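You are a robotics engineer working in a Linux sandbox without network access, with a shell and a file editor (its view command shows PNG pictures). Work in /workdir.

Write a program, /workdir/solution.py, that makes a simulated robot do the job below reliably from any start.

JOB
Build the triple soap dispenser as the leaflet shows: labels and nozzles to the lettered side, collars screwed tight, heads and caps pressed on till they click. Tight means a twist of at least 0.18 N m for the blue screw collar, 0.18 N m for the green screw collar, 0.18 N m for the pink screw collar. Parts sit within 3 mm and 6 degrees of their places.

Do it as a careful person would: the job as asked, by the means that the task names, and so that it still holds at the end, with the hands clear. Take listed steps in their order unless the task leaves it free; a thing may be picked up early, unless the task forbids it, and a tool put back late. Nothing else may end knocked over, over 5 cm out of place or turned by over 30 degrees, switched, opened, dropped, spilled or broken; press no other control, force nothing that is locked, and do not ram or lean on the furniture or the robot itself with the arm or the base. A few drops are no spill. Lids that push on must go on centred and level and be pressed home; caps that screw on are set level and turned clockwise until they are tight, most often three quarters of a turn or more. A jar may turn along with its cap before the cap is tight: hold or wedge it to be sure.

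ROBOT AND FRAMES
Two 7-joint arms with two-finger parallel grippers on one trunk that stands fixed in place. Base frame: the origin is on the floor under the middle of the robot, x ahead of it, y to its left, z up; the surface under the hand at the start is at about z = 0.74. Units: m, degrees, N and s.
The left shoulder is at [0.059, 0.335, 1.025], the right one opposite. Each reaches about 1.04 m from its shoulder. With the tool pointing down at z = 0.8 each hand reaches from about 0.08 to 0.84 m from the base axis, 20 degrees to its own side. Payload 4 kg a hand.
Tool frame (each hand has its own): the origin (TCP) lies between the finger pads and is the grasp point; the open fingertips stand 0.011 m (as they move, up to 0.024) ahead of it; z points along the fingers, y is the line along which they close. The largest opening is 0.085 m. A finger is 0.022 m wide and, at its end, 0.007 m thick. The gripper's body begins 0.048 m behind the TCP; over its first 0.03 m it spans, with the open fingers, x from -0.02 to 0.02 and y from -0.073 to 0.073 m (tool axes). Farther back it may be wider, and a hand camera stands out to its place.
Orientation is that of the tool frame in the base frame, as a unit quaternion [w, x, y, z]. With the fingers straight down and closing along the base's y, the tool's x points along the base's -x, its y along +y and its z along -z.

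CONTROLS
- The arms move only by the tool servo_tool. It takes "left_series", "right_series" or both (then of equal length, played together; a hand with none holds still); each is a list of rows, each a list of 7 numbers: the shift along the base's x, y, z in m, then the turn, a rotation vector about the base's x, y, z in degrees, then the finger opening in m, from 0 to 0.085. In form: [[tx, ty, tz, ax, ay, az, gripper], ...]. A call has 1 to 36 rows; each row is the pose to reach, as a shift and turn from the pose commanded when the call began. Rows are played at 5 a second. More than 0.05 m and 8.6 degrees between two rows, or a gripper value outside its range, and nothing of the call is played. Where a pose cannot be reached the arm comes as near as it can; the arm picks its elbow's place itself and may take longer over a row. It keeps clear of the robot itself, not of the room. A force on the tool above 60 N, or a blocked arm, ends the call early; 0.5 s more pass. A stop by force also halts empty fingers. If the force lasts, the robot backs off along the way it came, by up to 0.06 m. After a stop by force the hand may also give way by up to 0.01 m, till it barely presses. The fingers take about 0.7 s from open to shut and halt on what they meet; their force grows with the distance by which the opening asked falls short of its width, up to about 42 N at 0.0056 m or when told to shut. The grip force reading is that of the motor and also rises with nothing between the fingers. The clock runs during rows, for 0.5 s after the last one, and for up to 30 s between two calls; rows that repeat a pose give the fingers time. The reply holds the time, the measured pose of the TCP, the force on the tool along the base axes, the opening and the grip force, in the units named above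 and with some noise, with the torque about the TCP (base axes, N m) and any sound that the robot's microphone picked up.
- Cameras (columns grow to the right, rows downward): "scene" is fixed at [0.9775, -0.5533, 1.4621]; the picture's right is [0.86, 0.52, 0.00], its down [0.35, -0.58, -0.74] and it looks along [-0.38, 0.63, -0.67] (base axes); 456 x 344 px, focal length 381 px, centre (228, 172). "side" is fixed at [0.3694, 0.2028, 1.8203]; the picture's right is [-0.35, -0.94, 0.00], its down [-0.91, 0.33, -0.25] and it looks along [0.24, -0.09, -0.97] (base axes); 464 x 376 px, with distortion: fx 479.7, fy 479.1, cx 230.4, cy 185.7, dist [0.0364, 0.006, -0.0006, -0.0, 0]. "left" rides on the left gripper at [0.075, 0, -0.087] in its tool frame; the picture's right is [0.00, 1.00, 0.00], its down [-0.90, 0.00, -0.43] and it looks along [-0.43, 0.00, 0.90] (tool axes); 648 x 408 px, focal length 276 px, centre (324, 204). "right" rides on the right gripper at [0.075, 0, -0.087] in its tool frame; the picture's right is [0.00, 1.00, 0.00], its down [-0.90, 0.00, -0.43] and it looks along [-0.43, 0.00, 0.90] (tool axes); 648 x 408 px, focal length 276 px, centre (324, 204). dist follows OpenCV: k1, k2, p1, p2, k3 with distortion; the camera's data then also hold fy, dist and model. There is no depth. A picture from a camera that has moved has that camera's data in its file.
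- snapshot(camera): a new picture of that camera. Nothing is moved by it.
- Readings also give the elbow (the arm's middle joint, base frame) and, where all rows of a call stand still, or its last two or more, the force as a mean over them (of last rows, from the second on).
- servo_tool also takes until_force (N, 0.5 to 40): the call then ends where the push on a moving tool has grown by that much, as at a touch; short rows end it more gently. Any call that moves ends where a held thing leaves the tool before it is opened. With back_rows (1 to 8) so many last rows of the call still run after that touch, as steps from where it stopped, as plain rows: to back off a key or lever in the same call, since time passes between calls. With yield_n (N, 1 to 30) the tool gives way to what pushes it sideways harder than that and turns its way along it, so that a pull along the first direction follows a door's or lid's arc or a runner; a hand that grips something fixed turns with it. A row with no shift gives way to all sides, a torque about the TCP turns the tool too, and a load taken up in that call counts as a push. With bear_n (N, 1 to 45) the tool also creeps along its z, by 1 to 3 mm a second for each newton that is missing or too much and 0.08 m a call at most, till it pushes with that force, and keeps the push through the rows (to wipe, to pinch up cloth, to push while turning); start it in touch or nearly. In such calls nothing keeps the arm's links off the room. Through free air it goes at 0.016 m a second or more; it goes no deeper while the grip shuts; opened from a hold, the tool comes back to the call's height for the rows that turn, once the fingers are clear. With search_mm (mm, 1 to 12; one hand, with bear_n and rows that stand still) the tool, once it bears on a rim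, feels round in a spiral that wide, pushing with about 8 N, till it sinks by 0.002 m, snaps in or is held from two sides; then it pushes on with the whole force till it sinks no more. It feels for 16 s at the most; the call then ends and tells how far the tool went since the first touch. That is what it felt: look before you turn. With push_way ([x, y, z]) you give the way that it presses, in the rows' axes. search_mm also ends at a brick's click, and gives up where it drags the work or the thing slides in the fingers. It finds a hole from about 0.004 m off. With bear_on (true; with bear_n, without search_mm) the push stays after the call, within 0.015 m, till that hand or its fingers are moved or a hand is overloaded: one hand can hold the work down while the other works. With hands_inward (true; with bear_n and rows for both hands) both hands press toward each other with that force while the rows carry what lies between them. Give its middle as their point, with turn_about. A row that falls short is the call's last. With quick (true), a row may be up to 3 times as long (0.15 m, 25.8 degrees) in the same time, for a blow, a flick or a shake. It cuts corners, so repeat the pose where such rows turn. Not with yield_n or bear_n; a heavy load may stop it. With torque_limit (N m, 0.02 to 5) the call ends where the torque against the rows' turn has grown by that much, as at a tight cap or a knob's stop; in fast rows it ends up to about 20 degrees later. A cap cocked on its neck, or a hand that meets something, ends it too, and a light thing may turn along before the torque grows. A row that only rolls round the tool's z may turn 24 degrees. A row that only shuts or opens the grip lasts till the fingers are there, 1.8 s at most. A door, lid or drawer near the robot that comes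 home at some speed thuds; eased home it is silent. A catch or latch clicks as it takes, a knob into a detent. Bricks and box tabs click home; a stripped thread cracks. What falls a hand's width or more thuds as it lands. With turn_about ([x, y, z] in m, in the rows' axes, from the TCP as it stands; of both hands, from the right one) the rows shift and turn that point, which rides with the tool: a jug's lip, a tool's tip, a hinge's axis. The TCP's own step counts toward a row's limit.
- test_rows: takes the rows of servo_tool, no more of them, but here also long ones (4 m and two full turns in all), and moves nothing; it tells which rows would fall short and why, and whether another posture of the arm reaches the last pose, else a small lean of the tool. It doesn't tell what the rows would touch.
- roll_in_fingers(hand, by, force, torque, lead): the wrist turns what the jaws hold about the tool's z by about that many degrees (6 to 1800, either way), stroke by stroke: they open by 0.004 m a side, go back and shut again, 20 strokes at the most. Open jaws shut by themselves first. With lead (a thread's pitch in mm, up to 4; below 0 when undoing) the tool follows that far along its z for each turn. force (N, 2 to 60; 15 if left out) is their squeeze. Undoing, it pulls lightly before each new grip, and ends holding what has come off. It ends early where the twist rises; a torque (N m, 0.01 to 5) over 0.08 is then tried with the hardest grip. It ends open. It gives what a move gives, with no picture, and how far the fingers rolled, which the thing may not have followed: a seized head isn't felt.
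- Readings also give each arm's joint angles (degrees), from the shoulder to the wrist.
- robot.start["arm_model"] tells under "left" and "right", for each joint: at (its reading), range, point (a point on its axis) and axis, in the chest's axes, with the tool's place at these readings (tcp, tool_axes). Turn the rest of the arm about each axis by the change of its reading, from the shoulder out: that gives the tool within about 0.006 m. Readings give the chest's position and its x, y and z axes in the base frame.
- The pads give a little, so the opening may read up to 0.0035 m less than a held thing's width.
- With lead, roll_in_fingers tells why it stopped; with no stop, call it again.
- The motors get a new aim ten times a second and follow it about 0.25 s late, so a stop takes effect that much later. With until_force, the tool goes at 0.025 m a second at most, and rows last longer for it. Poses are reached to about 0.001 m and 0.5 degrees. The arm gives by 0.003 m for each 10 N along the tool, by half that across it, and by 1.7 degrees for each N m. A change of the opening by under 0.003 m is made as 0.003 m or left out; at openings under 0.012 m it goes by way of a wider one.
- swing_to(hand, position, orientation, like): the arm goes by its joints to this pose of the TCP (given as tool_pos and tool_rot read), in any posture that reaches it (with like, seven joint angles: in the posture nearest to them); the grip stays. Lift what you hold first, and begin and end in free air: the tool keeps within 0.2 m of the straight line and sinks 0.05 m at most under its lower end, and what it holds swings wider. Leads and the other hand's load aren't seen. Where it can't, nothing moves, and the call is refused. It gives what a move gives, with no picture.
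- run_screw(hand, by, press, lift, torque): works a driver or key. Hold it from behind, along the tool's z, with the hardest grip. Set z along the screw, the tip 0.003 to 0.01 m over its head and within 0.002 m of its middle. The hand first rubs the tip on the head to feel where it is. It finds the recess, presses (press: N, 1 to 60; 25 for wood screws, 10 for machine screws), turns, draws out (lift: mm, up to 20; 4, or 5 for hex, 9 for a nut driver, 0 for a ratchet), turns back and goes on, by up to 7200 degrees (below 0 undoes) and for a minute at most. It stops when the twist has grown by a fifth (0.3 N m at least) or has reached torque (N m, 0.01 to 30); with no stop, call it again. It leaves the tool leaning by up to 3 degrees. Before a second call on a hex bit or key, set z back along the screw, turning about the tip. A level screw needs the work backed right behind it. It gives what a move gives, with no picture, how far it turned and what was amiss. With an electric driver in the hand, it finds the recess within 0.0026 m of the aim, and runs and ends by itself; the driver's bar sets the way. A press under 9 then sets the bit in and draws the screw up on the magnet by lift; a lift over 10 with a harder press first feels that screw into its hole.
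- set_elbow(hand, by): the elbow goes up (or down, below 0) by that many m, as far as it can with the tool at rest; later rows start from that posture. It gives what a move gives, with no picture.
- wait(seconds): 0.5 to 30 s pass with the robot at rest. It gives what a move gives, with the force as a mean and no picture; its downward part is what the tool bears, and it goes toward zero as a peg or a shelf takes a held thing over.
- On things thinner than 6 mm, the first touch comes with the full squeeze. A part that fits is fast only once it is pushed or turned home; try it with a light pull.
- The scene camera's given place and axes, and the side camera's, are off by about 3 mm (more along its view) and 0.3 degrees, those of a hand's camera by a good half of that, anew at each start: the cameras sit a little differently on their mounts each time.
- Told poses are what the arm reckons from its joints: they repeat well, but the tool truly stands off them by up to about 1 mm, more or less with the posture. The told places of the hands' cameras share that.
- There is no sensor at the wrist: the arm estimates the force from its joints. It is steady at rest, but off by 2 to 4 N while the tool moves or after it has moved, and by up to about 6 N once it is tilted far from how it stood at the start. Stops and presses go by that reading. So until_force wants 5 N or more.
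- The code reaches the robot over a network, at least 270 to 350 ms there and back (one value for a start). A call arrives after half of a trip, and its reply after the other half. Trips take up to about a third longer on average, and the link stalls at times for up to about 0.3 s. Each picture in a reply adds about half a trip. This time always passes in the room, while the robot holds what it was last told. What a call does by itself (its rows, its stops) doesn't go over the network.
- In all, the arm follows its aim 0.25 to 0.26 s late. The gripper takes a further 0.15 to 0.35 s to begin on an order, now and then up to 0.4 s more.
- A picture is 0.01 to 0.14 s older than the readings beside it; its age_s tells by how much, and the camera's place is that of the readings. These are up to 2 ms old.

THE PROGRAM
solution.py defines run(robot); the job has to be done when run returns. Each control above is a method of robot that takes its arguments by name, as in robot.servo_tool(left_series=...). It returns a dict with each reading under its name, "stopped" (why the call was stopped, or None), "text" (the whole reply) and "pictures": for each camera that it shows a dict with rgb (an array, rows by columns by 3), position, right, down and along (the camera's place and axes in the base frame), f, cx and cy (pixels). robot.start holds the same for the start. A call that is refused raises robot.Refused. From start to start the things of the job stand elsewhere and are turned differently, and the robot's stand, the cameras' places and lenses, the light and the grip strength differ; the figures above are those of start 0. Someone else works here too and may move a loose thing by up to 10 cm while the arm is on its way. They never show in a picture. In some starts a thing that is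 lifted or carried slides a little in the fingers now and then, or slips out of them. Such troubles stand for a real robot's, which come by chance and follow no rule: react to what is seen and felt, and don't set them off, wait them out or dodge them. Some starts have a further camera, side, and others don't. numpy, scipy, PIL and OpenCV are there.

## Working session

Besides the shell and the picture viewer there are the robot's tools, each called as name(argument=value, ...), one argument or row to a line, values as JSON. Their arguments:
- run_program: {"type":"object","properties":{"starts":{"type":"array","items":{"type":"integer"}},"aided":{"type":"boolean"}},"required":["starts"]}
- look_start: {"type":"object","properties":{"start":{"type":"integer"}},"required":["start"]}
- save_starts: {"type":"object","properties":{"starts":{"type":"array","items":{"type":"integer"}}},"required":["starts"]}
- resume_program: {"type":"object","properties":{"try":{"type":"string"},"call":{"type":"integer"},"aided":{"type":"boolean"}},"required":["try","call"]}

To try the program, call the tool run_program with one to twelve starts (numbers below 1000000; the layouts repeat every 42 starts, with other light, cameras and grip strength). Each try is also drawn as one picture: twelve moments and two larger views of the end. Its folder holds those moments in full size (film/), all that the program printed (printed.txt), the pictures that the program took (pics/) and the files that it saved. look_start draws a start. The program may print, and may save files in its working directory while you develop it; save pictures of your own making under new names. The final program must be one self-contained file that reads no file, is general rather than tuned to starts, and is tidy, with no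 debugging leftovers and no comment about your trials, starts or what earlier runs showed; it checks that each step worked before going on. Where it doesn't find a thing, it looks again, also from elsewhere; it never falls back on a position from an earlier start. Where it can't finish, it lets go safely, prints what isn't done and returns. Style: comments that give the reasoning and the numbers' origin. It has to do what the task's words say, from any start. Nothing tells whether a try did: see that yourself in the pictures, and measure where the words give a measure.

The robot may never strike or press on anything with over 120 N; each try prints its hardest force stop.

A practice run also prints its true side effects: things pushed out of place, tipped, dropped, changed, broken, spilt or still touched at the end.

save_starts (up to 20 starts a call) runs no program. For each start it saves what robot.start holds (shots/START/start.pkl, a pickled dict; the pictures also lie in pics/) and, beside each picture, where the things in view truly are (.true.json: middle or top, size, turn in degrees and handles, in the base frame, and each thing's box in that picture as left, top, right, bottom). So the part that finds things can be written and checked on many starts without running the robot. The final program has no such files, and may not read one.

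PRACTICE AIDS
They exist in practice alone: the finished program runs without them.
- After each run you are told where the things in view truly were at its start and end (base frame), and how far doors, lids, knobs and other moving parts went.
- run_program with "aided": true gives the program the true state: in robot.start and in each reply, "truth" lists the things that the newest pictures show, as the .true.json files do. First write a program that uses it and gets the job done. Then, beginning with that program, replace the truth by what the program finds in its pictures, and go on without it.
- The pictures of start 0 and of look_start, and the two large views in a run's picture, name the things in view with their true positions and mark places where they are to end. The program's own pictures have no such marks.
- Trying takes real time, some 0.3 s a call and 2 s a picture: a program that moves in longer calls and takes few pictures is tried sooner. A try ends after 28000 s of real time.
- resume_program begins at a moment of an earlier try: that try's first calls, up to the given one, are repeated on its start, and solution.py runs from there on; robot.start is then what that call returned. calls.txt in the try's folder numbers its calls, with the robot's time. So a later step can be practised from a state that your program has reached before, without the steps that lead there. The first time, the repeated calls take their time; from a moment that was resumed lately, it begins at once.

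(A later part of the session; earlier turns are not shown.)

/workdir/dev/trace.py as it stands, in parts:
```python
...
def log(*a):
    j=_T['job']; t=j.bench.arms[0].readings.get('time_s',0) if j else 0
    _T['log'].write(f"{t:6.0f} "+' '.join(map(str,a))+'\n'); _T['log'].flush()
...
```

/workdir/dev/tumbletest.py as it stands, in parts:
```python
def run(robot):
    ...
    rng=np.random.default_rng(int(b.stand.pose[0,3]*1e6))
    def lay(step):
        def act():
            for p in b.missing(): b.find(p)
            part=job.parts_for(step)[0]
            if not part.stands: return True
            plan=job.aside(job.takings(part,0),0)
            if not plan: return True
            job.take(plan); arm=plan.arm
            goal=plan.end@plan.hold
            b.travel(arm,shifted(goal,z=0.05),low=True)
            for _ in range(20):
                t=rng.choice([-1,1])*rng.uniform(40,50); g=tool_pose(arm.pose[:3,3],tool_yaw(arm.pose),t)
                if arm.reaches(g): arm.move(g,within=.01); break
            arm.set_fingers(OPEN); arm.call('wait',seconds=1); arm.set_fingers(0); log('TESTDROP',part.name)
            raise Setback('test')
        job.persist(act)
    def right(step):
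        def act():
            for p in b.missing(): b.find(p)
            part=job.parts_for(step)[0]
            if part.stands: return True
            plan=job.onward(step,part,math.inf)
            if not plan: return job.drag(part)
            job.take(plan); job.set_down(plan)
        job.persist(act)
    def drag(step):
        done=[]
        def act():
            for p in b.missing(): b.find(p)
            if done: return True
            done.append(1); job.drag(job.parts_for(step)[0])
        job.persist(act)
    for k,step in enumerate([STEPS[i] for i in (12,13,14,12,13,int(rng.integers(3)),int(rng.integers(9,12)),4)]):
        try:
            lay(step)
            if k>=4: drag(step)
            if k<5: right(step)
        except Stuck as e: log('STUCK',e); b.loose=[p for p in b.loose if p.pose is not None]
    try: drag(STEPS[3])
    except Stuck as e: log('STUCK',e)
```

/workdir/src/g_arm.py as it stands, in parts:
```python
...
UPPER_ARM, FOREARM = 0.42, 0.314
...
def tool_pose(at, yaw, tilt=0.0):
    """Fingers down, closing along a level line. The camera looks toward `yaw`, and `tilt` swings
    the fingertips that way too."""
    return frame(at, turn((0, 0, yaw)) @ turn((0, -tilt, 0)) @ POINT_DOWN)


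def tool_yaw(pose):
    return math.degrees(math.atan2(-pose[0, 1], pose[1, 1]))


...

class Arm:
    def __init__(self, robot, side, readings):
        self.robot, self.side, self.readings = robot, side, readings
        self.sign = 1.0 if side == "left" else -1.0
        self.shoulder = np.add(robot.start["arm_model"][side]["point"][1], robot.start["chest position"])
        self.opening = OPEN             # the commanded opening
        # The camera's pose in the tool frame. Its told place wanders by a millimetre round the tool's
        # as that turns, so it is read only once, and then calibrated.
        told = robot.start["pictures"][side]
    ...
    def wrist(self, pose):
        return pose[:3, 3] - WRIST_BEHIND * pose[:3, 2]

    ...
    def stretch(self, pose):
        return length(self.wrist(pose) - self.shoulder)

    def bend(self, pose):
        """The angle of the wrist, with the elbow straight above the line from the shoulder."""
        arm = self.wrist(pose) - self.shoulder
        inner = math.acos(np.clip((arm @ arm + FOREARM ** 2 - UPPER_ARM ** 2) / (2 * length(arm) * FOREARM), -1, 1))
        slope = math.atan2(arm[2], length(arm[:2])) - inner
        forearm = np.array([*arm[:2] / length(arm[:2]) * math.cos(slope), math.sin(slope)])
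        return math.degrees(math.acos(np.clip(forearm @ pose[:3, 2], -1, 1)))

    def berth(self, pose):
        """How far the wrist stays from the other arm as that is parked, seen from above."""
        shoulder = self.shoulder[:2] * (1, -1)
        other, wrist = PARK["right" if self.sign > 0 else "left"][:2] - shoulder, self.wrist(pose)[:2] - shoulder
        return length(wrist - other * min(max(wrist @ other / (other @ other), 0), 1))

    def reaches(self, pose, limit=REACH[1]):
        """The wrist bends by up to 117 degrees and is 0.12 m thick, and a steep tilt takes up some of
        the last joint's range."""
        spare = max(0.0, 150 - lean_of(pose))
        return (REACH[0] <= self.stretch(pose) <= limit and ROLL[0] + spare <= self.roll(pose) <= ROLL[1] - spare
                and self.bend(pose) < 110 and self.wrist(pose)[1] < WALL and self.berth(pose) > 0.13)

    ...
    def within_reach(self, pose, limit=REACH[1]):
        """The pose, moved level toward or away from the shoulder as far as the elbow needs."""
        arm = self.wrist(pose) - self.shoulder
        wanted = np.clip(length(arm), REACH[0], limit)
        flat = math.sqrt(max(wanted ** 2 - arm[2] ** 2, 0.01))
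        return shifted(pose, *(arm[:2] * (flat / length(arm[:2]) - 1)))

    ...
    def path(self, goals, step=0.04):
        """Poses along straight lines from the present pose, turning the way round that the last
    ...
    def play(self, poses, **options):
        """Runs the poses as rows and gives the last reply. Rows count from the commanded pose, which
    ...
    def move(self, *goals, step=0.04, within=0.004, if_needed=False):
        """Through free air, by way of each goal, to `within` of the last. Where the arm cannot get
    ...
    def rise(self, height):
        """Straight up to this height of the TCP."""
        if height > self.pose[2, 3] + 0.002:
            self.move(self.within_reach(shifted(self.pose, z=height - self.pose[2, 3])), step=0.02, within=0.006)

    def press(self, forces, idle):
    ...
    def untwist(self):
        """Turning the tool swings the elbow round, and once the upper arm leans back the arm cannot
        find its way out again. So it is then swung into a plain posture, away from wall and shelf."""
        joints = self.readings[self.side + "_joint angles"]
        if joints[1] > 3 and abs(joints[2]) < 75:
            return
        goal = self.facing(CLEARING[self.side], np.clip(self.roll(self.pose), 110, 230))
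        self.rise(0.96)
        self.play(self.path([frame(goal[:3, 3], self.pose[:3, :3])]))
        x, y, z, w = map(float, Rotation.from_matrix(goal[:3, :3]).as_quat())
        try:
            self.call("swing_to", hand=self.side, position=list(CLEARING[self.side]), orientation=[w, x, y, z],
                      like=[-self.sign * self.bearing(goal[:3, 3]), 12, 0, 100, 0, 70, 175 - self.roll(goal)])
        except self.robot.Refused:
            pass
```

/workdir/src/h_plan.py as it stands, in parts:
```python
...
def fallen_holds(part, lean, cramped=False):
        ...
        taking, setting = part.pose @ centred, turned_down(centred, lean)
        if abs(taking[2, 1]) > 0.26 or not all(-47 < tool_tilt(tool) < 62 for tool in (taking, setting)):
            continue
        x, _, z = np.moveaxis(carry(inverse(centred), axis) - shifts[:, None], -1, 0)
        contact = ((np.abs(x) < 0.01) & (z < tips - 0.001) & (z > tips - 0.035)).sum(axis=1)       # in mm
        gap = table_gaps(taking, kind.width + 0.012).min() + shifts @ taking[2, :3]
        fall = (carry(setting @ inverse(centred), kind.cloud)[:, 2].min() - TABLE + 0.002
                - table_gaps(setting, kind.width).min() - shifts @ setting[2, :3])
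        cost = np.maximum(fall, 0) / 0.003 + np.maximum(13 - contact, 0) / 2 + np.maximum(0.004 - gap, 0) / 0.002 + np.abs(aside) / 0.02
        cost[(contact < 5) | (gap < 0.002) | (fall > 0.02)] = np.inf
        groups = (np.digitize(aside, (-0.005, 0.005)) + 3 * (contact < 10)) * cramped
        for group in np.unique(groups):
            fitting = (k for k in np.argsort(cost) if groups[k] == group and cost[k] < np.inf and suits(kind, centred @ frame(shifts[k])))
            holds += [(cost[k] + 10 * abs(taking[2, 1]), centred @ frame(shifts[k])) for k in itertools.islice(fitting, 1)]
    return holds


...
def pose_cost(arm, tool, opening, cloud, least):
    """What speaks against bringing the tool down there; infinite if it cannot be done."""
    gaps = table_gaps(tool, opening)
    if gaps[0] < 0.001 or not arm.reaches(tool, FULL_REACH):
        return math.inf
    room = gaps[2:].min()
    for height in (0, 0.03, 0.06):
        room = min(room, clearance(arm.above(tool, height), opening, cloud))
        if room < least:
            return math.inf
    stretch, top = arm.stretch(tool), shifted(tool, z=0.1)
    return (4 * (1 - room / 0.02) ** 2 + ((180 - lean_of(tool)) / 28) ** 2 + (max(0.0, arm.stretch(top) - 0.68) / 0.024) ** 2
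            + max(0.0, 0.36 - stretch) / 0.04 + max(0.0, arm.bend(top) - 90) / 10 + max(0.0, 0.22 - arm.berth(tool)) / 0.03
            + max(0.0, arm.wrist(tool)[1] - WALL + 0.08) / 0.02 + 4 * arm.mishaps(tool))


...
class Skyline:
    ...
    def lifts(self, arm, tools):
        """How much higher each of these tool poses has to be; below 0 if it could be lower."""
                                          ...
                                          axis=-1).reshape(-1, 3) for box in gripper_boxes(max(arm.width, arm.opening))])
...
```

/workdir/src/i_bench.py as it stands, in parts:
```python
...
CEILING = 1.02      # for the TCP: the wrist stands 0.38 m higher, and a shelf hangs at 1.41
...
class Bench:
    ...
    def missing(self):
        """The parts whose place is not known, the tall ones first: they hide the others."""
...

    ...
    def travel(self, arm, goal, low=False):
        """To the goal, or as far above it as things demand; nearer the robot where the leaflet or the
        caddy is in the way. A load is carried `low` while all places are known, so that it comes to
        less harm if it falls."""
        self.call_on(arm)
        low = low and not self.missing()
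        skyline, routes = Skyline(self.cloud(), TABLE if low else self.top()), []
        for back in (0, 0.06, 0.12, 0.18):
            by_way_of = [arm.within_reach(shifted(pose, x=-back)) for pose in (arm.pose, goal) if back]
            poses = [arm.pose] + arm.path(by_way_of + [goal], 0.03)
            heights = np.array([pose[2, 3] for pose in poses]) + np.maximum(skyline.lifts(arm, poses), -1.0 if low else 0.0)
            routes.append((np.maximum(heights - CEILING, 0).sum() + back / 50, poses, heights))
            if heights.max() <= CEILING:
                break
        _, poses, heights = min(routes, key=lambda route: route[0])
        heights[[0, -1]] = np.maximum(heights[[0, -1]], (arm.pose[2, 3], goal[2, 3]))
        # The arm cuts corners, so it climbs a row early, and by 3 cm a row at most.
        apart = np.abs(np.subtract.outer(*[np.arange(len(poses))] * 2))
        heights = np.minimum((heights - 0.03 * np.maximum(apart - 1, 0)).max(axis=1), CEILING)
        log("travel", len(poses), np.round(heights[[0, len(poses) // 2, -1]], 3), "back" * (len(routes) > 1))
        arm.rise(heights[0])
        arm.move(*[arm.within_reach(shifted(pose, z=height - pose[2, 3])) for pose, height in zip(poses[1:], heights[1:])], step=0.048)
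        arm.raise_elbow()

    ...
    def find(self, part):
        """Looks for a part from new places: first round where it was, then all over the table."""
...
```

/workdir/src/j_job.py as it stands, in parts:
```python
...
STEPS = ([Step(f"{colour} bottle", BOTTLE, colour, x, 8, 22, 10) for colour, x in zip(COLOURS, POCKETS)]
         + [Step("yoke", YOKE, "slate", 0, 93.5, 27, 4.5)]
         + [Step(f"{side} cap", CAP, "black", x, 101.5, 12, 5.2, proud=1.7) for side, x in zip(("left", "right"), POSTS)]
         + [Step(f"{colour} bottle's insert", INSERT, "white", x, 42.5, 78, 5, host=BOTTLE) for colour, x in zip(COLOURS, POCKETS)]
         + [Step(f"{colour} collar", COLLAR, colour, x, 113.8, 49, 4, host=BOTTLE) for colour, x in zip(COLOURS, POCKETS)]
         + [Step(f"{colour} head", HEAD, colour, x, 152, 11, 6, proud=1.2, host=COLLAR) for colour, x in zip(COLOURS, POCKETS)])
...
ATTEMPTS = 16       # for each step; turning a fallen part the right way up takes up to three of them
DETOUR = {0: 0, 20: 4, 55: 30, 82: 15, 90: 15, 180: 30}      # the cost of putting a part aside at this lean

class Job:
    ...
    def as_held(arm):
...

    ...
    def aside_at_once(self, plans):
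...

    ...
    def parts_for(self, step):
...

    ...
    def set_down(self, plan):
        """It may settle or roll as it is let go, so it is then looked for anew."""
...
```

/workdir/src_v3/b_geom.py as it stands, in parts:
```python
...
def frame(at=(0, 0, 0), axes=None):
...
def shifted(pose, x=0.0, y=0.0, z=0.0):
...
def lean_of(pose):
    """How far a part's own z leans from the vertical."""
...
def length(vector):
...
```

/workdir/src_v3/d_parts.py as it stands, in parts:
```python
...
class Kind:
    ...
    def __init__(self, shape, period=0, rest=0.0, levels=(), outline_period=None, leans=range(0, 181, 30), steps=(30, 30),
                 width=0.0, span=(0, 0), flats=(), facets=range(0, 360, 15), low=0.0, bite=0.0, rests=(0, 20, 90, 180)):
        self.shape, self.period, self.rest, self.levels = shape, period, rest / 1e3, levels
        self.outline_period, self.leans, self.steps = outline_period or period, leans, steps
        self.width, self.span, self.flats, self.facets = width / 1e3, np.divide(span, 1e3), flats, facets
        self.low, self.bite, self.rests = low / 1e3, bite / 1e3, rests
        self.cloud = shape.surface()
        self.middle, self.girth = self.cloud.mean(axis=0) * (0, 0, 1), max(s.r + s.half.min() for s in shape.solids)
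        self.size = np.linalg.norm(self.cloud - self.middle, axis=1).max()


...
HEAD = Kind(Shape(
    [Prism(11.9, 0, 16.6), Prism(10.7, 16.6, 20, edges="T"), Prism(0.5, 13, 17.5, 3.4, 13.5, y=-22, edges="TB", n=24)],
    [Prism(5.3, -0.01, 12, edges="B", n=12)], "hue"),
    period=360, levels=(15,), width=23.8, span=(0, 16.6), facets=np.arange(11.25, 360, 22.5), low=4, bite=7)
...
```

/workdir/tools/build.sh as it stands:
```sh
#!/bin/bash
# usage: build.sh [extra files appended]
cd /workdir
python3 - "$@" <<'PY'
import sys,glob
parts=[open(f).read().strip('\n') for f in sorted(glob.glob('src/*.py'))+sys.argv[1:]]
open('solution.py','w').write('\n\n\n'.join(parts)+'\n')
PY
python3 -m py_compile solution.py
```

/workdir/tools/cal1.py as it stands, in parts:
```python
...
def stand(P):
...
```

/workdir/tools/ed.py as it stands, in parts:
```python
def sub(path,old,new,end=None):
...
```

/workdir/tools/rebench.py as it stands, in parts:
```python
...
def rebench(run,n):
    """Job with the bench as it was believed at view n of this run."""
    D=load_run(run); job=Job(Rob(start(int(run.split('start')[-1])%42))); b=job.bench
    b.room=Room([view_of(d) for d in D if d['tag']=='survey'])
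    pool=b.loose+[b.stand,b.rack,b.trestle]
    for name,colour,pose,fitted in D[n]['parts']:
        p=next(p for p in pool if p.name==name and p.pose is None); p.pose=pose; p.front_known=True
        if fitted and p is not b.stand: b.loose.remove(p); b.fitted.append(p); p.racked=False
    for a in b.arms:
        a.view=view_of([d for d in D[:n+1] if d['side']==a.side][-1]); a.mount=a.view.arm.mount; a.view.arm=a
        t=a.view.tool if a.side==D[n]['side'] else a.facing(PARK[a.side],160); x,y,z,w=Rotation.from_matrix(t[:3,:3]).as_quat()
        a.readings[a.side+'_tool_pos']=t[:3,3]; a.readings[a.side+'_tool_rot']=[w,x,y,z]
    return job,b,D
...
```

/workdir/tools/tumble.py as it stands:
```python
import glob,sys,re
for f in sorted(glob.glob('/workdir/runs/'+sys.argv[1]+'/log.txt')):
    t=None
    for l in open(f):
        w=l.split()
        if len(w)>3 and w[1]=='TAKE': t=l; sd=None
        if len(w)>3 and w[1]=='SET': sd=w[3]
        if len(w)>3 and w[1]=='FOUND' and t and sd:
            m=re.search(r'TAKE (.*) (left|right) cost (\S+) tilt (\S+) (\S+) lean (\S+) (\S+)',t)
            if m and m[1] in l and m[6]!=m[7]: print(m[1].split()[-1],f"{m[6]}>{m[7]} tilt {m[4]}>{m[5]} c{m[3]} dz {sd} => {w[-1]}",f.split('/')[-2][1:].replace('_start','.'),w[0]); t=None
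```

```bash
cd /workdir; grep -n -E "TAKE|SET DOWN|PRINT|posture|# " runs/031_start117/log.txt | awk '$2>385 && $2<482' | cut -c1-150; echo; grep -h -B3 "fell short" runs/031_start11[469]/log.txt runs/031_start12*/log.txt | grep -E "posture|reply servo" | cut -c1-190 | head; tail -12 runs/031_start117/log.txt | cut -c1-200
```

```text
146:   392 # 39 left look_at 
148:   397 # 40 left look_at 
151:   397 TAKE blue head left cost 14.7 tilt 30 -40 lean 90 20 roll 213 230
153:   410 # 41 left take true-lying [-0.8 -0.2 -0.5] tilt 90 / 90
156:   417 # 42 left take true-lying [-0.2 -0.2 -0.5] tilt 90 / 90
160:   430   posture left [39.9, 44.7, -12.7, 116.4, -73.7, -38.4, 33.7] [0.2899, 0.1451, 1.325]
161:   433 SET DOWN -0.7
164:   445   posture left [14.3, 46.4, -38.2, 72.3, -151.7, -70.4, 116.1] [0.354, 0.262, 1.3179]
165:   446 # 43 left look_at 
168:   450 # 44 left look_at 
170:   461 # 45 left look_at 
172:   465 # 46 left look_at 
175:   465 TAKE blue head left cost 16.9 tilt -26 48 lean 93 20 roll 32 53
178:   481   posture left [-7.2, 87.7, -119.5, 88.1, -90.6, -106.8, 175.4] [0.4748, 0.3968, 1.047]

   928   posture right [175.3, -68.3, 95.0, 120.7, 68.4, 62.7, 24.0] [0.448, -0.35, 1.186]
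   930   posture right [155.8, -90.6, 91.6, 123.9, 66.5, 49.7, 37.6] [0.4489, -0.491, 1.026]
   996   posture right [175.4, -61.3, 94.4, 45.7, 66.0, 106.6, 8.1] [0.4258, -0.3471, 1.233]
   997   posture right [166.6, -60.5, 92.4, 52.0, 64.7, 105.7, 10.1] [0.416, -0.403, 1.2369]
  1020   posture right [175.2, -54.7, 95.1, 66.8, 55.5, 98.9, -11.7] [0.399, -0.3461, 1.2731]
  1021   reply servo_tool [] ['right hand out of reach, approached as far as the arm can: row 1 (row 1: joint 1 at its end (1 is at the shoulder); short by 0.007 m and 1.0 degrees)']
  1021   posture right [175.3, -54.7, 95.2, 66.6, 55.5, 98.9, -12.0] [0.399, -0.3461, 1.2731]
  1042   posture right [175.4, -51.6, 94.6, 73.8, 51.9, 95.6, -19.2] [0.3862, -0.3439, 1.2909]
  1044   posture right [163.4, -48.8, 88.2, 86.8, 49.1, 93.0, -20.9] [0.362, -0.4081, 1.3069]
  1918   posture left [105.4, 18.6, 12.1, 116.9, 24.0, 54.7, 57.6] [0.0298, 0.198, 1.4231]
  1548   reply servo_tool [] ["left hand out of reach, approached as far as the arm can: row 1 (row 1: the arm would meet the robot's body; short by 0.014 m and 0.0 degrees)"]
  1548   posture left [95.5, 44.8, 56.4, 124.8, -53.1, -8.9, 175.7] [0.039, 0.0311, 1.3201]
  1549   reply set_elbow ['hand', 'by'] ['left hand out of reach, approached as far as the arm can: row 1']
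  1549   posture left [95.5, 44.8, 56.4, 124.8, -53.1, -8.9, 175.7] [0.039, 0.0311, 1.3201]
  1550   reply servo_tool [] ["left hand out of reach, approached as far as the arm can: row 1 (row 1: the arm would meet the robot's body; short by 0.014 m and 0.0 degrees)"]
  1550   posture left [95.5, 44.8, 56.4, 124.8, -53.1, -8.9, 175.7] [0.039, 0.0311, 1.3201]
  1551   reply set_elbow ['hand', 'by'] ['left hand out of reach, approached as far as the arm can: row 1']
  1551   posture left [95.5, 44.8, 56.4, 124.8, -53.1, -8.9, 175.7] [0.039, 0.0311, 1.3201]
  1552   reply servo_tool [] ["left hand out of reach, approached as far as the arm can: row 1 (row 1: the arm would meet the robot's body; short by 0.014 m and 0.0 degrees)"]
  1552   posture left [95.5, 44.8, 56.4, 124.8, -53.1, -8.9, 175.7] [0.039, 0.0311, 1.3201]
  1553   reply set_elbow ['hand', 'by'] ['left hand out of reach, approached as far as the arm can: row 1']
  1553   posture left [95.5, 44.8, 56.4, 124.8, -53.1, -8.9, 175.7] [0.039, 0.0311, 1.3201]
```

```bash
cd /workdir; f=$(grep -l "175.3, -68.3" runs/031*/log.txt); echo $f; grep -E "TAKE|SET DOWN|PRINT|posture|# |swing" $f | awk '$1>835 && $1<1000' | cut -c1-130 | awk '!/posture/{print; n=0} /posture/{if(n++<2) print}'; awk '$2>830 && $2<1050' ${f%log.txt}calls.txt | grep -v -E "servo_tool|wait|snapshot"
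```

```text
runs/031_start116/log.txt
   836 # 81 left take 
   853 PRINT Setback: test
   863 # 82 left look_at 
   867 # 83 left look_at 
   872 # 84 left look_at 
   881   posture left [65.5, 31.2, -24.3, 99.3, 23.6, 77.1, 15.4] [0.155, 0.1359, 1.3859]
   882 # 85 left look_at 
   882 TAKE blue head right cost 20.7 tilt -45 45 lean 179 90 roll 77 113
   898   posture right [106.2, -20.2, 96.7, 137.7, -5.2, 20.6, 55.3] [0.1108, -0.46, 1.422]
   901   posture right [155.9, -55.4, 104.7, 120.7, 13.1, 37.0, 77.9] [0.3791, -0.458, 1.2691]
   905 # 86 right take true-lying [ 0.1 -0.2 -0.1] tilt 180 / 179
   911   posture right [172.0, -53.5, 138.0, 122.8, -24.8, 26.4, 127.5] [0.395, -0.3601, 1.279]
   913   posture right [172.0, -53.4, 138.0, 122.8, -24.8, 26.4, 127.5] [0.394, -0.3601, 1.279]
   913 # 87 right take true-lying [ 0.8 -0.3 -0.1] tilt 180 / 179
   916   posture right [172.4, -59.3, 139.7, 122.8, -25.0, 22.0, 132.0] [0.419, -0.3611, 1.243]
   917   posture right [172.2, -59.3, 139.4, 123.2, -25.2, 21.4, 131.9] [0.4188, -0.3621, 1.243]
   930 PRINT Setback: the arm fell short
   933   posture right [156.0, -90.5, 91.6, 123.9, 66.5, 49.8, 37.6] [0.4489, -0.4901, 1.0281]
   933 TAKE blue head left cost 20.7 tilt -45 45 lean 179 90 roll 33 87
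   940   posture right [95.6, -56.8, 75.8, 90.3, 56.1, 101.8, 38.4] [0.1041, -0.676, 1.2598]
   941   posture right [95.6, -56.9, 75.8, 90.3, 56.1, 101.8, 38.4] [0.1041, -0.676, 1.2598]
   950 # 88 left take true-lying [ 50.7 105.4  45.9] tilt 0 / 179
   950 PRINT Setback: the blue head is not where it was
   955   posture right [95.6, -56.8, 75.8, 90.3, 56.1, 101.8, 38.4] [0.1041, -0.676, 1.2598]
   965   posture right [105.3, -53.4, 78.7, 92.1, 52.6, 97.9, 28.2] [0.1589, -0.6491, 1.281]
   970 # 89 right look_at true-held [0.9 1.3 0.5] tilt 135 yaw 18
   971   posture right [127.8, -19.1, 148.9, 91.5, 10.3, 72.2, 71.5] [0.1559, -0.426, 1.423]
   973   posture right [127.8, -19.1, 148.9, 91.5, 10.3, 72.2, 71.5] [0.1559, -0.426, 1.423]
   973 # 90 right look_at true-held [0.9 1.3 0.5] tilt 135 yaw 18
   975   posture right [141.1, -26.4, 144.6, 82.4, 15.5, 75.8, 54.7] [0.214, -0.432, 1.403]
   976   posture right [141.1, -26.5, 144.6, 82.4, 15.5, 75.8, 54.6] [0.214, -0.432, 1.403]
   976 # 91 right look_at true-held [0.2 1.6 0. ] tilt 135 yaw 18
   979   posture right [154.8, -36.9, 141.3, 67.0, 22.3, 82.9, 41.9] [0.2932, -0.4209, 1.3642]
   980   posture right [154.8, -36.9, 141.4, 67.0, 22.3, 82.9, 41.9] [0.2932, -0.4209, 1.3642]
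   980 # 92 right look_at true-held [0.5 1.5 0.9] tilt 135 yaw 18
   982   posture right [157.8, -32.8, 135.4, 76.2, 22.9, 79.8, 30.4] [0.2739, -0.4, 1.3808]
   984   posture right [157.8, -32.8, 135.4, 76.2, 22.9, 79.8, 30.4] [0.2739, -0.4, 1.3808]
   984 # 93 right look_at true-held [0.3 1.5 0.4] tilt 135 yaw 18
   986   posture right [173.7, -46.9, 134.6, 51.0, 31.6, 91.9, 24.8] [0.364, -0.347, 1.3161]
   988   posture right [173.6, -46.9, 134.6, 51.0, 31.6, 91.9, 24.8] [0.3641, -0.348, 1.3162]
   988 # 94 right look_at true-held [0.6 1.5 0.5] tilt 135 yaw 18
   990   posture right [175.4, -60.4, 96.9, 45.7, 63.7, 105.6, 8.7] [0.4229, -0.347, 1.238]
   991   posture right [175.4, -60.4, 96.9, 45.7, 63.7, 105.6, 8.7] [0.4221, -0.347, 1.2379]
   997 PRINT Setback: the arm fell short
420 880.6 s set_elbow
426 903.9 s set_elbow
436 923.1 s set_elbow
438 925.3 s set_elbow
440 927.5 s set_elbow
456 968.2 s set_elbow
475 991.2 s set_elbow
477 993.7 s set_elbow
479 995.9 s set_elbow
484 1005.3 s set_elbow
488 1010.4 s set_elbow
492 1015.5 s set_elbow
494 1017.6 s set_elbow
496 1019.9 s set_elbow
501 1028.2 s set_elbow
505 1033.0 s set_elbow
509 1038.1 s set_elbow
511 1040.3 s set_elbow
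513 1042.5 s set_elbow
```

```bash
cd /workdir; python - <<'E'
exec(open('/workdir/tools/ed.py').read())
sub('g_arm.py','''    def bend(self, pose):''','''    def bend(self, pose):
        """The angle of the wrist with the elbow straight above the line from the shoulder, and how much
        of that is downward: without it the wrist would flip, which the arm avoids by swinging its elbow."""
        arm = self.wrist(pose) - self.shoulder
        inner = math.acos(np.clip((arm @ arm + FOREARM ** 2 - UPPER_ARM ** 2) / (2 * length(arm) * FOREARM), -1, 1))
        slope = math.atan2(arm[2], length(arm[:2])) - inner
        forearm, down = (np.array([*arm[:2] / length(arm[:2]) * math.cos(angle), math.sin(angle)]) for angle in (slope, slope - math.pi / 2))
        return math.degrees(math.acos(np.clip(forearm @ pose[:3, 2], -1, 1))), math.degrees(math.asin(np.clip(down @ pose[:3, 2], -1, 1)))

    def bends_well(self, pose):
        """The wrist bends by up to 117 degrees."""
        bend, down = self.bend(pose)
        return bend < 110 and down > 12

''',end='    def berth(')
sub('g_arm.py','''        """The wrist bends by up to 117 degrees and is 0.12 m thick, and a steep tilt takes up some of
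        the last joint's range."""''','''        """The wrist is 0.12 m thick, and a steep tilt takes up some of the last joint's range."""''')
sub('g_arm.py','and self.bend(pose) < 110 and','and self.bends_well(pose) and')
sub('g_arm.py','''class Arm:''','''def plumb(pose):
    return tool_pose(pose[:3, 3], tool_yaw(pose))


class Arm:''')
sub('g_arm.py','''        """Turning the tool swings the elbow round, and once the upper arm leans back the arm cannot
        find its way out again.''','''        """Turning the tool swings the elbow round, and once the upper arm leans back or the wrist has
        flipped the arm cannot find its way out again.''')
sub('g_arm.py','if joints[1] > 3 and abs(joints[2]) < 75:','if joints[1] > 3 and abs(joints[2]) < 75 and abs(joints[4]) < 100 and joints[5] > 0:')
sub('g_arm.py','''        self.rise(0.96)
        self.play(self.path([frame(goal[:3, 3], self.pose[:3, :3])]))
''','''        self.rise(0.96)
        self.play(self.path([plumb(frame(goal[:3, 3], self.pose[:3, :3]))]))
''')
sub('g_arm.py','''        """Straight up to this height of the TCP."""
        if height > self.pose[2, 3] + 0.002:
            self.move(self.within_reach(shifted(self.pose, z=height - self.pose[2, 3])), step=0.02, within=0.006)
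''','''        """Straight up to this height of the TCP. An empty hand that cannot get there loses its tilt."""
        goal = shifted(self.pose, z=height - self.pose[2, 3])
        try:
            if height > self.pose[2, 3] + 0.002:
                self.move(self.within_reach(goal), step=0.02, within=0.006)
        except Setback:
            if self.load or lean_of(goal) > 170:
                raise
            self.move(self.within_reach(plumb(goal)), step=0.02, within=0.02)
''')
sub('h_plan.py','''    stretch, top = arm.stretch(tool), shifted(tool, z=0.1)
''','''    top = shifted(tool, z=0.1)
''')
sub('h_plan.py','max(0.0, 0.36 - stretch) / 0.04 + max(0.0, arm.bend(top) - 90) / 10','max(0.0, 0.36 - arm.stretch(tool)) / 0.04 + max(0.0, 30 - arm.bend(tool)[1]) / 8 + max(0.0, arm.bend(top)[0] - 90) / 10\n           ')
sub('i_bench.py','''        for back in (0, 0.06, 0.12, 0.18):
''','''        for back, tilted in itertools.product((0, 0.06, 0.12, 0.18), (True, False)):
            by_way_of = [arm.within_reach(shifted(pose if tilted else plumb(pose), x=-back)) for pose in (arm.pose, goal) if back or not tilted]
            poses = [arm.pose] + arm.path(by_way_of + [goal], 0.03)
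            heights = np.array([pose[2, 3] for pose in poses]) + np.maximum(skyline.lifts(arm, poses), -1.0 if low else 0.0)
            awkward = tilted and not all(arm.bends_well(shifted(pose, z=max(0.0, min(height, CEILING) - pose[2, 3])))
                                         for pose, height in zip(poses[2:-2], heights[2:-2]))
            routes.append((np.maximum(heights - CEILING, 0).sum() + back / 50 + awkward / 100, poses, heights))
            if heights.max() <= CEILING and not awkward:
                break
''',end='        _, poses, heights = min')
sub('i_bench.py','''caddy is in the way. A load''','''caddy is in the way, and untilted where the wrist needs that. A load''')
sub('i_bench.py','''"back" * (len(routes) > 1)''','''"back" * (len(routes) > 1), len(routes)''')
sub('d_parts.py','rests=(0, 20, 90, 180)','rests=(0, 30, 90, 180)')
sub('j_job.py','{0: 0, 20: 4,','{0: 0, 30: 4,')
sub('h_plan.py','cost = np.maximum(fall, 0) / 0.003 +','cost = np.maximum(fall, 0) / (0.001 if kind is HEAD and lean < 45 else 0.003) +')
E
grep -n "bend(" src/*.py | cut -c1-80; sed -n '/def untwist/,$p' src/g_arm.py | head -8; cat tools/planall.py; export OMP_NUM_THREADS=1 OPENBLAS_NUM_THREADS=1; (python tools/planall.py $(seq 0 20) > /tmp/p1.txt & python tools/planall.py $(seq 21 41) > /tmp/p2.txt; wait); cat /tmp/p1.txt /tmp/p2.txt | cut -c1-200 | head -60
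```

```text
src/g_arm.py:97:    def bend(self, pose):
src/g_arm.py:108:        bend, down = self.bend(pose)
src/h_plan.py:114:            + max(0.0, 0.36 - arm.stretch(tool)) / 0.04 + max(
    def untwist(self):
        """Turning the tool swings the elbow round, and once the upper arm leans back or the wrist has
        flipped the arm cannot find its way out again. So it is then swung into a plain posture, away from wall and shelf."""
        joints = self.readings[self.side + "_joint angles"]
        if joints[1] > 3 and abs(joints[2]) < 75 and abs(joints[4]) < 100 and joints[5] > 0:
            return
        goal = self.facing(CLEARING[self.side], np.clip(self.roll(self.pose), 110, 230))
        self.rise(0.96)
import sys; sys.path.insert(0,'/workdir/tools')
from lib import *
import lib
class Rob:
    Refused=KeyError
    def __init__(s,st): s.start=st
class Rm:
    cloud=np.zeros((0,3))
    def __init__(s,front): s.front=front
    def free(s,xy): return np.minimum(np.minimum(xy[...,0]-s.front,s.front+.44-xy[...,0]),.65-abs(xy[...,1]))
def job_for(s):
    job=Job(Rob(start(s))); b=job.bench; P=parts_from_truth(truth(s))
    b.stand.pose=P['stand'].pose; b.stand.front_known=True; b.rack.pose=P['rack'].pose; b.trestle.pose=P['trestle'].pose; n={}
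    for p in b.loose:
        k=p.name
        if k in('cap','insert'): n[k]=n.get(k,-1)+1; k+=str(n[k])
        p.pose=P[k].pose; p.front_known=True
    b.room=Rm(min(p.cloud[:,0].min() for p in b.standing())-.02)
    return job
def desc(plan):
    p=plan.part; return f"{p.name} {plan.arm.side[0]} c{plan.cost:.0f} t{tool_tilt(p.pose@plan.hold):.0f}>{tool_tilt(plan.end@plan.hold):.0f} l{lean_of(p.pose):.0f}>{lean_of(plan.end):.0f}"
if __name__=='__main__':
  for s in map(int,sys.argv[1:]):
    job=job_for(s); b=job.bench; out=[]; t=time.time()
    try:
      for step in STEPS:
        for _ in range(4):
            plan,direct=job.choose(step); p=plan.part
            if not direct or plan.cost>6: out.append(('' if direct else 'ASIDE ')+desc(plan))
            p.pose=plan.end; p.racked=False
            if direct: b.loose.remove(p); b.fitted.append(p); break
        else: out.append('LOOP')
        if p.kind is COLLAR: job.stroke_for(p); p.pose=shifted(p.pose,z=-.0053)
    except Stuck as e: out.append('STUCK '+str(e))
    if out: print(s,f'{time.time()-t:.0f}s','; '.join(out))
0 11s insert r c7 t30>30 l0>0
4 17s ASIDE pink bottle l c1 t-20>-20 l0>0; pink bottle l c6 t10>10 l0>0
7 17s green head r c13 t-38>-38 l0>0
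13 13s insert r c7 t-20>-20 l0>0; pink head l c10 t-45>-45 l0>0
14 13s yoke l c7 t-20>-20 l0>0; insert l c7 t30>30 l0>0; insert l c8 t-30>-30 l0>0; insert l c9 t-38>-38 l0>0; ASIDE blue collar r c9 t-10>-10 l0>0; ASIDE blue head r c8 t-15>-15 l0>0
17 16s blue bottle r c6 t-38>-38 l0>0; pink head r c7 t-10>-10 l0>0
18 11s insert r c6 t-20>-20 l0>0; insert r c7 t-30>-30 l0>0; green head r c6 t-20>-20 l0>0
21 10s pink head r c6 t-30>-30 l0>0
23 41s ASIDE green collar r c6 t7>7 l0>0
29 12s insert r c7 t-20>-20 l0>0; pink head r c6 t-38>-38 l0>0
30 15s green collar l c8 t-45>-45 l0>0
33 11s yoke r c8 t-20>-20 l0>0
36 15s blue head l c7 t-30>-30 l0>0
```

```bash
cd /workdir; grep -h -A9 "DRAG" runs/031*/log.txt | grep -E "DRAG|FOUND|sighting|PRINT" | cut -c1-110 | head -24; python - <<'E'
s=open('/workdir/dev/tumbletest.py').read()
s=s.replace("""            for p in b.missing(): b.find(p)
""","""            for a in b.arms:
                if a.load: job.set_down(job.aside_at_once(job.as_held(a)))
            for p in b.missing(): b.find(p)
""").replace("""        try:
            lay(step)""","""        try:
            if not job.parts_for(step): continue
            lay(step)""").replace("(12,13,14,12,13,int(rng.integers(3)),int(rng.integers(9,12)),4)","(12,13,14,12,13,14,int(rng.integers(9,12)),4)").replace("if k>=4: drag(step)","if k in(5,): drag(step)").replace("if k<5: right(step)","right(step)").replace("""    try: drag(STEPS[3])
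    except Stuck as e: log('STUCK',e)
""","")
s+='''_lg=Job.let_go; _W=[0]
def _newlg(self,arm,wider=()):
    _W[0]+=1; w=np.random.default_rng(_W[0]+int(self.bench.stand.pose[0,3]*1e6)).random()<0.5
    log('RELEASE','wide' if w else 'narrow',np.round(arm.readings[arm.side+'_joint angles']).astype(int),np.round(arm.bend(arm.pose)))
    _lg(self,arm,wider if w else ())
Job.let_go=_newlg
'''
open('/workdir/dev/tumbletest.py','w').write(s)
s=open('/workdir/tools/tumble.py').read()
s=s.replace("sd=w[3]","sd=w[3]\n        if len(w)>3 and w[1]=='RELEASE': sd+=' '+w[2]")
open('/workdir/tools/tumble.py','w').write(s)
E
tools/build.sh dev/trace.py dev/tumbletest.py
```

```text
  1048 DRAG green head right 0 [ 0.612 -0.203  0.752] [-0.03   0.052  0.   ]
  1078 sighting green head 0.7 [ 0.602 -0.189  0.75 ]
  1301 DRAG blue bottle left -10 [0.781 0.304 0.764] [-0.03   0.052  0.   ]
  1330 sighting blue bottle 0.61 [0.778 0.343 0.75 ]
  1601 DRAG green collar right 0 [ 0.615 -0.278  0.747] [-0.03   0.052  0.   ]
  1633 sighting green collar 0.72 [ 0.602 -0.261  0.75 ]
  1717 DRAG cap left 0 [0.628 0.196 0.751] [-0.   -0.06  0.  ]
  1743 sighting cap 0.66 [0.63  0.187 0.75 ]
  1758 DRAG yoke left 0 [0.549 0.297 0.759] [-0.   -0.06  0.  ]
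  1785 sighting yoke 0.67 [0.554 0.555 0.75 ]
  1185 DRAG green head left 0 [ 0.34  -0.271  0.752] [0.052 0.03  0.   ]
  1220 sighting green head 0.72 [ 0.361 -0.274  0.75 ]
  1382 DRAG blue bottle left 0 [ 0.358 -0.015  0.766] [ 0.03  -0.052  0.   ]
  1406 sighting blue bottle 0.7 [ 0.381 -0.066  0.75 ]
  1482 DRAG blue collar left 0 [0.356 0.006 0.747] [0.03  0.052 0.   ]
  1509 sighting blue collar 0.5 [0.385 0.058 0.75 ]
  3107 DRAG yoke left 0 [0.393 0.382 0.759] [ 0.03  -0.052  0.   ]
  3134 sighting yoke 0.55 [0.377 0.43  0.75 ]
  1115 DRAG green head right 0 [ 0.549 -0.094  0.747] [0.06 0.   0.  ]
  1145 sighting green head 0.67 [ 0.537 -0.13   0.75 ]
  1365 DRAG pink bottle left 0 [0.323 0.021 0.764] [0.   0.06 0.  ]
  1397 sighting pink bottle 0.59 [0.361 0.11  0.75 ]
  1993 DRAG green collar right 0 [ 0.592 -0.166  0.747] [-0.052  0.03   0.   ]
  2021 sighting green collar 0.58 [ 0.545 -0.138  0.75 ]
```

run_program(
  starts=[117,121,116,122],
  aided=true,
)

```text
start 117: the program ran to its end; ended at 1770 s after 833 calls; force stops 0; side effects: ds collar0 on the floor; picture: runs/032_start117/film.png
truly, at the start (base frame, m): dispenser stand middle [0.674, -0.158, 0.796], turned 18.0 degrees; blue dispenser bottle middle [0.517, 0.376, 0.796], turned 147.0 degrees; pump insert middle [0.789, -0.335, 0.812], turned -123.0 degrees; green dispenser bottle middle [0.745, 0.231, 0.796], turned 123.0 degrees; pump insert middle [0.761, -0.377, 0.812], turned -123.0 degrees; pink dispenser bottle middle [0.541, 0.212, 0.796], turned -21.0 degrees; pump insert middle [0.733, -0.418, 0.812], turned -123.0 degrees; yoke plate middle [0.651, 0.224, 0.758], turned -96.0 degrees; blue screw collar middle [0.543, -0.367, 0.749], turned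 -88.0 degrees; blue pump head middle [0.623, -0.52, 0.75], turned 32.0 degrees; green screw collar middle [0.746, -0.539, 0.749], turned -75.0 degrees; green pump head middle [0.483, -0.082, 0.75], turned 4.0 degrees; pink screw collar middle [0.669, 0.0, 0.749], turned 154.0 degrees; pink pump head middle [0.567, -0.303, 0.75], turned 9.0 degrees; lock cap middle [0.465, 0.112, 0.749], turned 131.0 degrees; lock cap middle [0.517, 0.295, 0.749], turned 126.0 degrees
truly, at the end (base frame, m): dispenser stand middle [0.674, -0.158, 0.796], turned 18.0 degrees; blue dispenser bottle middle [0.517, 0.376, 0.796], turned 147.0 degrees; pump insert middle [0.789, -0.335, 0.812], turned -123.0 degrees; green dispenser bottle middle [0.745, 0.231, 0.796], turned 123.0 degrees; pump insert middle [0.761, -0.377, 0.812], turned -123.0 degrees; pink dispenser bottle middle [0.541, 0.212, 0.796], turned -21.0 degrees; pump insert middle [0.733, -0.418, 0.812], turned -123.0 degrees; yoke plate middle [0.651, 0.224, 0.758], turned -96.0 degrees; blue screw collar middle [-1.811, -0.149, 0.018], turned -175.0 degrees; blue pump head middle [0.509, -0.007, 0.75], turned -74.0 degrees; green screw collar middle [0.746, -0.539, 0.749], turned -75.0 degrees; green pump head middle [0.541, 0.027, 0.75], turned 92.0 degrees; pink screw collar middle [0.669, 0.0, 0.749], turned 154.0 degrees; pink pump head middle [0.614, -0.084, 0.75], turned 2.0 degrees; lock cap middle [0.505, 0.102, 0.749], turned 164.0 degrees; lock cap middle [0.517, 0.295, 0.749], turned 126.0 degrees

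start 121: the program ran to its end; ended at 1774 s after 813 calls; force stops 0; side effects: ds collar2 on the floor; picture: runs/032_start121/film.png
truly, at the start (base frame, m): dispenser stand middle [0.446, -0.052, 0.796], turned -3.0 degrees; blue dispenser bottle middle [0.587, 0.171, 0.796], turned -138.0 degrees; pump insert middle [0.42, -0.227, 0.812], turned -68.0 degrees; green dispenser bottle middle [0.562, 0.341, 0.796], turned 55.0 degrees; pump insert middle [0.438, -0.273, 0.812], turned -68.0 degrees; pink dispenser bottle middle [0.295, 0.141, 0.796], turned 155.0 degrees; pump insert middle [0.457, -0.319, 0.812], turned -68.0 degrees; yoke plate middle [0.481, 0.17, 0.758], turned -88.0 degrees; blue screw collar middle [0.621, -0.252, 0.749], turned -95.0 degrees; blue pump head middle [0.612, -0.154, 0.75], turned 87.0 degrees; green screw collar middle [0.314, -0.329, 0.749], turned -44.0 degrees; green pump head middle [0.31, -0.464, 0.75], turned 49.0 degrees; pink screw collar middle [0.284, -0.251, 0.749], turned -111.0 degrees; pink pump head middle [0.501, -0.444, 0.75], turned -97.0 degrees; lock cap middle [0.401, 0.186, 0.749], turned -12.0 degrees; lock cap middle [0.301, 0.245, 0.749], turned -79.0 degrees
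truly, at the end (base frame, m): dispenser stand middle [0.446, -0.051, 0.796], turned -3.0 degrees; blue dispenser bottle middle [0.587, 0.171, 0.796], turned -138.0 degrees; pump insert middle [0.419, -0.227, 0.812], turned -68.0 degrees; green dispenser bottle middle [0.562, 0.341, 0.796], turned 55.0 degrees; pump insert middle [0.438, -0.273, 0.812], turned -68.0 degrees; pink dispenser bottle middle [0.295, 0.141, 0.796], turned 155.0 degrees; pump insert middle [0.457, -0.319, 0.812], turned -68.0 degrees; yoke plate middle [0.481, 0.17, 0.758], turned -88.0 degrees; blue screw collar middle [0.621, -0.252, 0.749], turned -95.0 degrees; blue pump head middle [0.37, 0.359, 0.75], turned 5.0 degrees; green screw collar middle [0.313, -0.328, 0.749], turned -44.0 degrees; green pump head middle [0.62, -0.419, 0.75], turned -160.0 degrees; pink screw collar middle [0.566, -2.377, 0.018], turned 91.0 degrees; pink pump head middle [0.531, -0.199, 0.75], turned -84.0 degrees; lock cap middle [0.401, 0.186, 0.749], turned -12.0 degrees; lock cap middle [0.309, 0.264, 0.749], turned -42.0 degrees

start 116: the program ran to its end; ended at 1552 s after 715 calls; force stops 0; side effects: none; picture: runs/032_start116/film.png
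truly, at the start (base frame, m): dispenser stand middle [0.542, 0.091, 0.796], turned -83.0 degrees; blue dispenser bottle middle [0.435, 0.085, 0.796], turned -153.0 degrees; pump insert middle [0.615, -0.141, 0.812], turned -103.0 degrees; green dispenser bottle middle [0.563, 0.287, 0.796], turned 170.0 degrees; pump insert middle [0.603, -0.19, 0.812], turned -103.0 degrees; pink dispenser bottle middle [0.3, 0.118, 0.796], turned -31.0 degrees; pump insert middle [0.592, -0.238, 0.812], turned -103.0 degrees; yoke plate middle [0.393, 0.382, 0.758], turned -63.0 degrees; blue screw collar middle [0.648, 0.137, 0.749], turned -57.0 degrees; blue pump head middle [0.378, -0.038, 0.75], turned -166.0 degrees; green screw collar middle [0.28, -0.301, 0.749], turned 96.0 degrees; green pump head middle [0.437, -0.209, 0.75], turned -123.0 degrees; pink screw collar middle [0.567, -0.338, 0.749], turned 11.0 degrees; pink pump head middle [0.289, -0.117, 0.75], turned -150.0 degrees; lock cap middle [0.429, 0.018, 0.749], turned -141.0 degrees; lock cap middle [0.282, 0.336, 0.749], turned -100.0 degrees
truly, at the end (base frame, m): dispenser stand middle [0.558, 0.117, 0.796], turned -84.0 degrees; blue dispenser bottle middle [0.436, 0.085, 0.796], turned -153.0 degrees; pump insert middle [0.615, -0.141, 0.812], turned -103.0 degrees; green dispenser bottle middle [0.563, 0.287, 0.796], turned 170.0 degrees; pump insert middle [0.603, -0.19, 0.812], turned -103.0 degrees; pink dispenser bottle middle [0.3, 0.118, 0.796], turned -31.0 degrees; pump insert middle [0.592, -0.238, 0.812], turned -103.0 degrees; yoke plate middle [0.393, 0.382, 0.758], turned -63.0 degrees; blue screw collar middle [0.648, 0.137, 0.749], turned -57.0 degrees; blue pump head middle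 [0.326, -0.204, 0.75], turned -8.0 degrees; green screw collar middle [0.388, -0.322, 0.749], turned 157.0 degrees; green pump head middle [0.429, -0.135, 0.75], turned -104.0 degrees; pink screw collar middle [0.567, -0.338, 0.749], turned 11.0 degrees; pink pump head middle [0.362, 0.229, 0.75], turned -12.0 degrees; lock cap middle [0.311, -0.083, 0.749], turned -149.0 degrees; lock cap middle [0.282, 0.336, 0.749], turned -100.0 degrees

start 122: the program ran to its end; ended at 1907 s after 877 calls; force stops 0; side effects: none; picture: runs/032_start122/film.png
truly, at the start (base frame, m): dispenser stand middle [0.425, 0.074, 0.796], turned 143.0 degrees; blue dispenser bottle middle [0.671, 0.046, 0.796], turned -105.0 degrees; pump insert middle [0.533, -0.126, 0.812], turned -80.0 degrees; green dispenser bottle middle [0.618, 0.182, 0.796], turned -28.0 degrees; pump insert middle [0.542, -0.175, 0.812], turned -80.0 degrees; pink dispenser bottle middle [0.565, 0.283, 0.796], turned 168.0 degrees; pump insert middle [0.551, -0.224, 0.812], turned -80.0 degrees; yoke plate middle [0.426, 0.375, 0.758], turned -80.0 degrees; blue screw collar middle [0.464, -0.323, 0.749], turned 81.0 degrees; blue pump head middle [0.319, -0.269, 0.75], turned -170.0 degrees; green screw collar middle [0.459, -0.44, 0.749], turned 6.0 degrees; green pump head middle [0.639, -0.066, 0.75], turned -18.0 degrees; pink screw collar middle [0.606, 0.088, 0.749], turned 4.0 degrees; pink pump head middle [0.357, -0.086, 0.75], turned 147.0 degrees; lock cap middle [0.328, 0.224, 0.749], turned -27.0 degrees; lock cap middle [0.519, 0.483, 0.749], turned 136.0 degrees
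truly, at the end (base frame, m): dispenser stand middle [0.425, 0.074, 0.796], turned 143.0 degrees; blue dispenser bottle middle [0.671, 0.046, 0.796], turned -105.0 degrees; pump insert middle [0.533, -0.126, 0.812], turned -80.0 degrees; green dispenser bottle middle [0.62, 0.182, 0.796], turned -27.0 degrees; pump insert middle [0.542, -0.175, 0.812], turned -80.0 degrees; pink dispenser bottle middle [0.565, 0.283, 0.796], turned 168.0 degrees; pump insert middle [0.551, -0.224, 0.812], turned -80.0 degrees; yoke plate middle [0.426, 0.375, 0.758], turned -80.0 degrees; blue screw collar middle [0.464, -0.323, 0.749], turned 81.0 degrees; blue pump head middle [0.375, -0.234, 0.75], turned 28.0 degrees; green screw collar middle [0.459, -0.44, 0.749], turned 6.0 degrees; green pump head middle [0.729, -0.222, 0.75], turned 85.0 degrees; pink screw collar middle [0.658, -0.34, 0.749], turned 139.0 degrees; pink pump head middle [0.366, -0.081, 0.75], turned -165.0 degrees; lock cap middle [0.328, 0.224, 0.749], turned -27.0 degrees; lock cap middle [0.336, 0.005, 0.749], turned -31.0 degrees
```

```bash
cd /workdir; python tools/tumble.py '032_*' | grep -v ">90 " | sort -k8,8 -k2,2; python tools/tumble.py '032_*' | grep ">90 " | awk '{printf "%s %s %s=>%s; ",$1,$2,$8,$10}'; echo; grep -h -E "STUCK|PRINT" runs/032*/log.txt | cut -c8-110 | sort | uniq -c | sort -rn | head -20; grep -c -E "set_elbow|swing" runs/032*/calls.txt; for s in 117 121; do grep -E "TAKE|TESTDROP|FOUND|STUCK|SET" runs/032_start$s/log.txt | grep -B4 STUCK | cut -c1-100; done; grep -E "stand" runs/032_start116/log.txt | head -3
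```

```text
head 176>180 tilt 2>0 c34.6 dz 0.7 narrow => 180 32.117 980
cap 86>30 tilt -26>30 c7.5 dz 0.9 narrow => 0 32.117 1770
head 86>30 tilt 41>-15 c11.2 dz 0.7 narrow => 0 32.122 757
head 88>30 tilt -35>23 c11.5 dz -0.5 narrow => 0 32.117 278
cap 89>30 tilt -21>38 c6.8 dz -0.0 narrow => 0 32.122 1906
head 89>30 tilt -37>23 c12.2 dz -0.1 narrow => 0 32.117 1186
head 89>30 tilt -44>15 c10.8 dz -0.0 narrow => 0 32.122 349
collar 90>30 tilt 22>-37 c6.6 dz -0.6 narrow => 0 32.122 1703
head 90>30 tilt -30>30 c14.1 dz -0.0 narrow => 0 32.122 1224
head 90>30 tilt -45>15 c10.8 dz -0.1 narrow => 0 32.121 549
head 90>30 tilt 30>-30 c16.9 dz -0.8 narrow => 0 32.122 1421
head 93>30 tilt 48>-15 c11.9 dz -0.1 narrow => 0 32.116 967
head 87>30 tilt -42>15 c11.0 dz 0.8 wide => 0 32.116 226
cap 88>30 tilt -20>37 c6.5 dz -0.6 wide => 0 32.116 1552
head 88>30 tilt 36>-23 c18.1 dz -1.3 wide => 0 32.121 348
head 89>30 tilt 44>-15 c10.4 dz 0.5 wide => 0 32.117 760
collar 90>30 tilt -15>45 c10.2 dz 0.8 wide => 0 32.116 1364
head 90>30 tilt -22>37 c20.4 dz -0.8 wide => 0 32.117 424
head 90>30 tilt -30>30 c13.4 dz -0.6 wide => 0 32.116 626
head 90>30 tilt 45>-15 c11.0 dz 0.5 wide => 0 32.116 422
cap 91>30 tilt 23>-38 c9.9 dz -0.3 wide => 0 32.121 1773
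head 91>30 tilt -16>45 c16.8 dz -0.7 wide => 0 32.117 553
head 91>30 tilt -24>38 c19.1 dz -1.7 wide => 0 32.121 935
head 91>30 tilt -46>15 c11.0 dz -0.4 wide => 0 32.122 1031
head 91>30 tilt -46>15 c11.0 dz -0.7 wide => 0 32.121 1339
head 91>30 tilt 38>-23 c14.3 dz -0.2 wide => 0 32.121 797
head 92>30 tilt 39>-23 c14.5 dz -0.2 wide => 0 32.116 830
head 93>30 tilt -3>60 c37.5 dz -0.5 wide => 92 32.116 757
head 177>90 wide=>90; head 179>90 wide=>90; head 173>90 narrow=>0; collar 178>90 narrow=>90; cap 179>90 narrow=>88; head 179>90 wide=>88; head 179>90 wide=>89; head 180>90 wide=>178; head 178>90 narrow=>89; head 177>90 wide=>90; head 89>90 narrow=>91; head 179>90 narrow=>0; head 179>90 narrow=>91; head 180>90 narrow=>179; head 179>90 wide=>89; head 178>90 narrow=>179; head 179>90 narrow=>0; head 176>90 wide=>86; head 178>90 wide=>180; head 180>90 narrow=>91; head 177>90 wide=>90; collar 178>90 narrow=>90; cap 179>90 narrow=>89; 
     37 PRINT Setback: test
      1 STUCK the pink collar is nowhere to be seen
      1 STUCK the blue collar is nowhere to be seen
      1 PRINT Setback: the pink head is not where it was
      1 PRINT Setback: the cap is not where it was
      1 PRINT Setback: no grip reaches the pink head
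runs/032_start116/calls.txt:18
runs/032_start117/calls.txt:9
runs/032_start121/calls.txt:20
runs/032_start122/calls.txt:26
  1351 TESTDROP blue collar
  1387 FOUND blue collar [ 0.461 -0.406  0.75 ] 0
  1387 TAKE blue collar right cost 0.3 tilt 10 10 lean 0 0 roll 144 144
  1420 TESTDROP blue collar
  1608 STUCK the blue collar is nowhere to be seen
  1311 SET DOWN -0.7
  1339 FOUND pink head [ 0.543 -0.198  0.753] 0
  1339 TAKE pink collar left cost 0.4 tilt -10 -10 lean 0 0 roll 94 89
  1382 TESTDROP pink collar
  1576 STUCK the pink collar is nowhere to be seen
    72 stand 0.52 0.76 [0.541 0.088]
    72 refit stand [ 1.3  2.6 -0.1] 0.75 225
    72 stand [(0.0, 0.0), (0.7, 15.7)]
```

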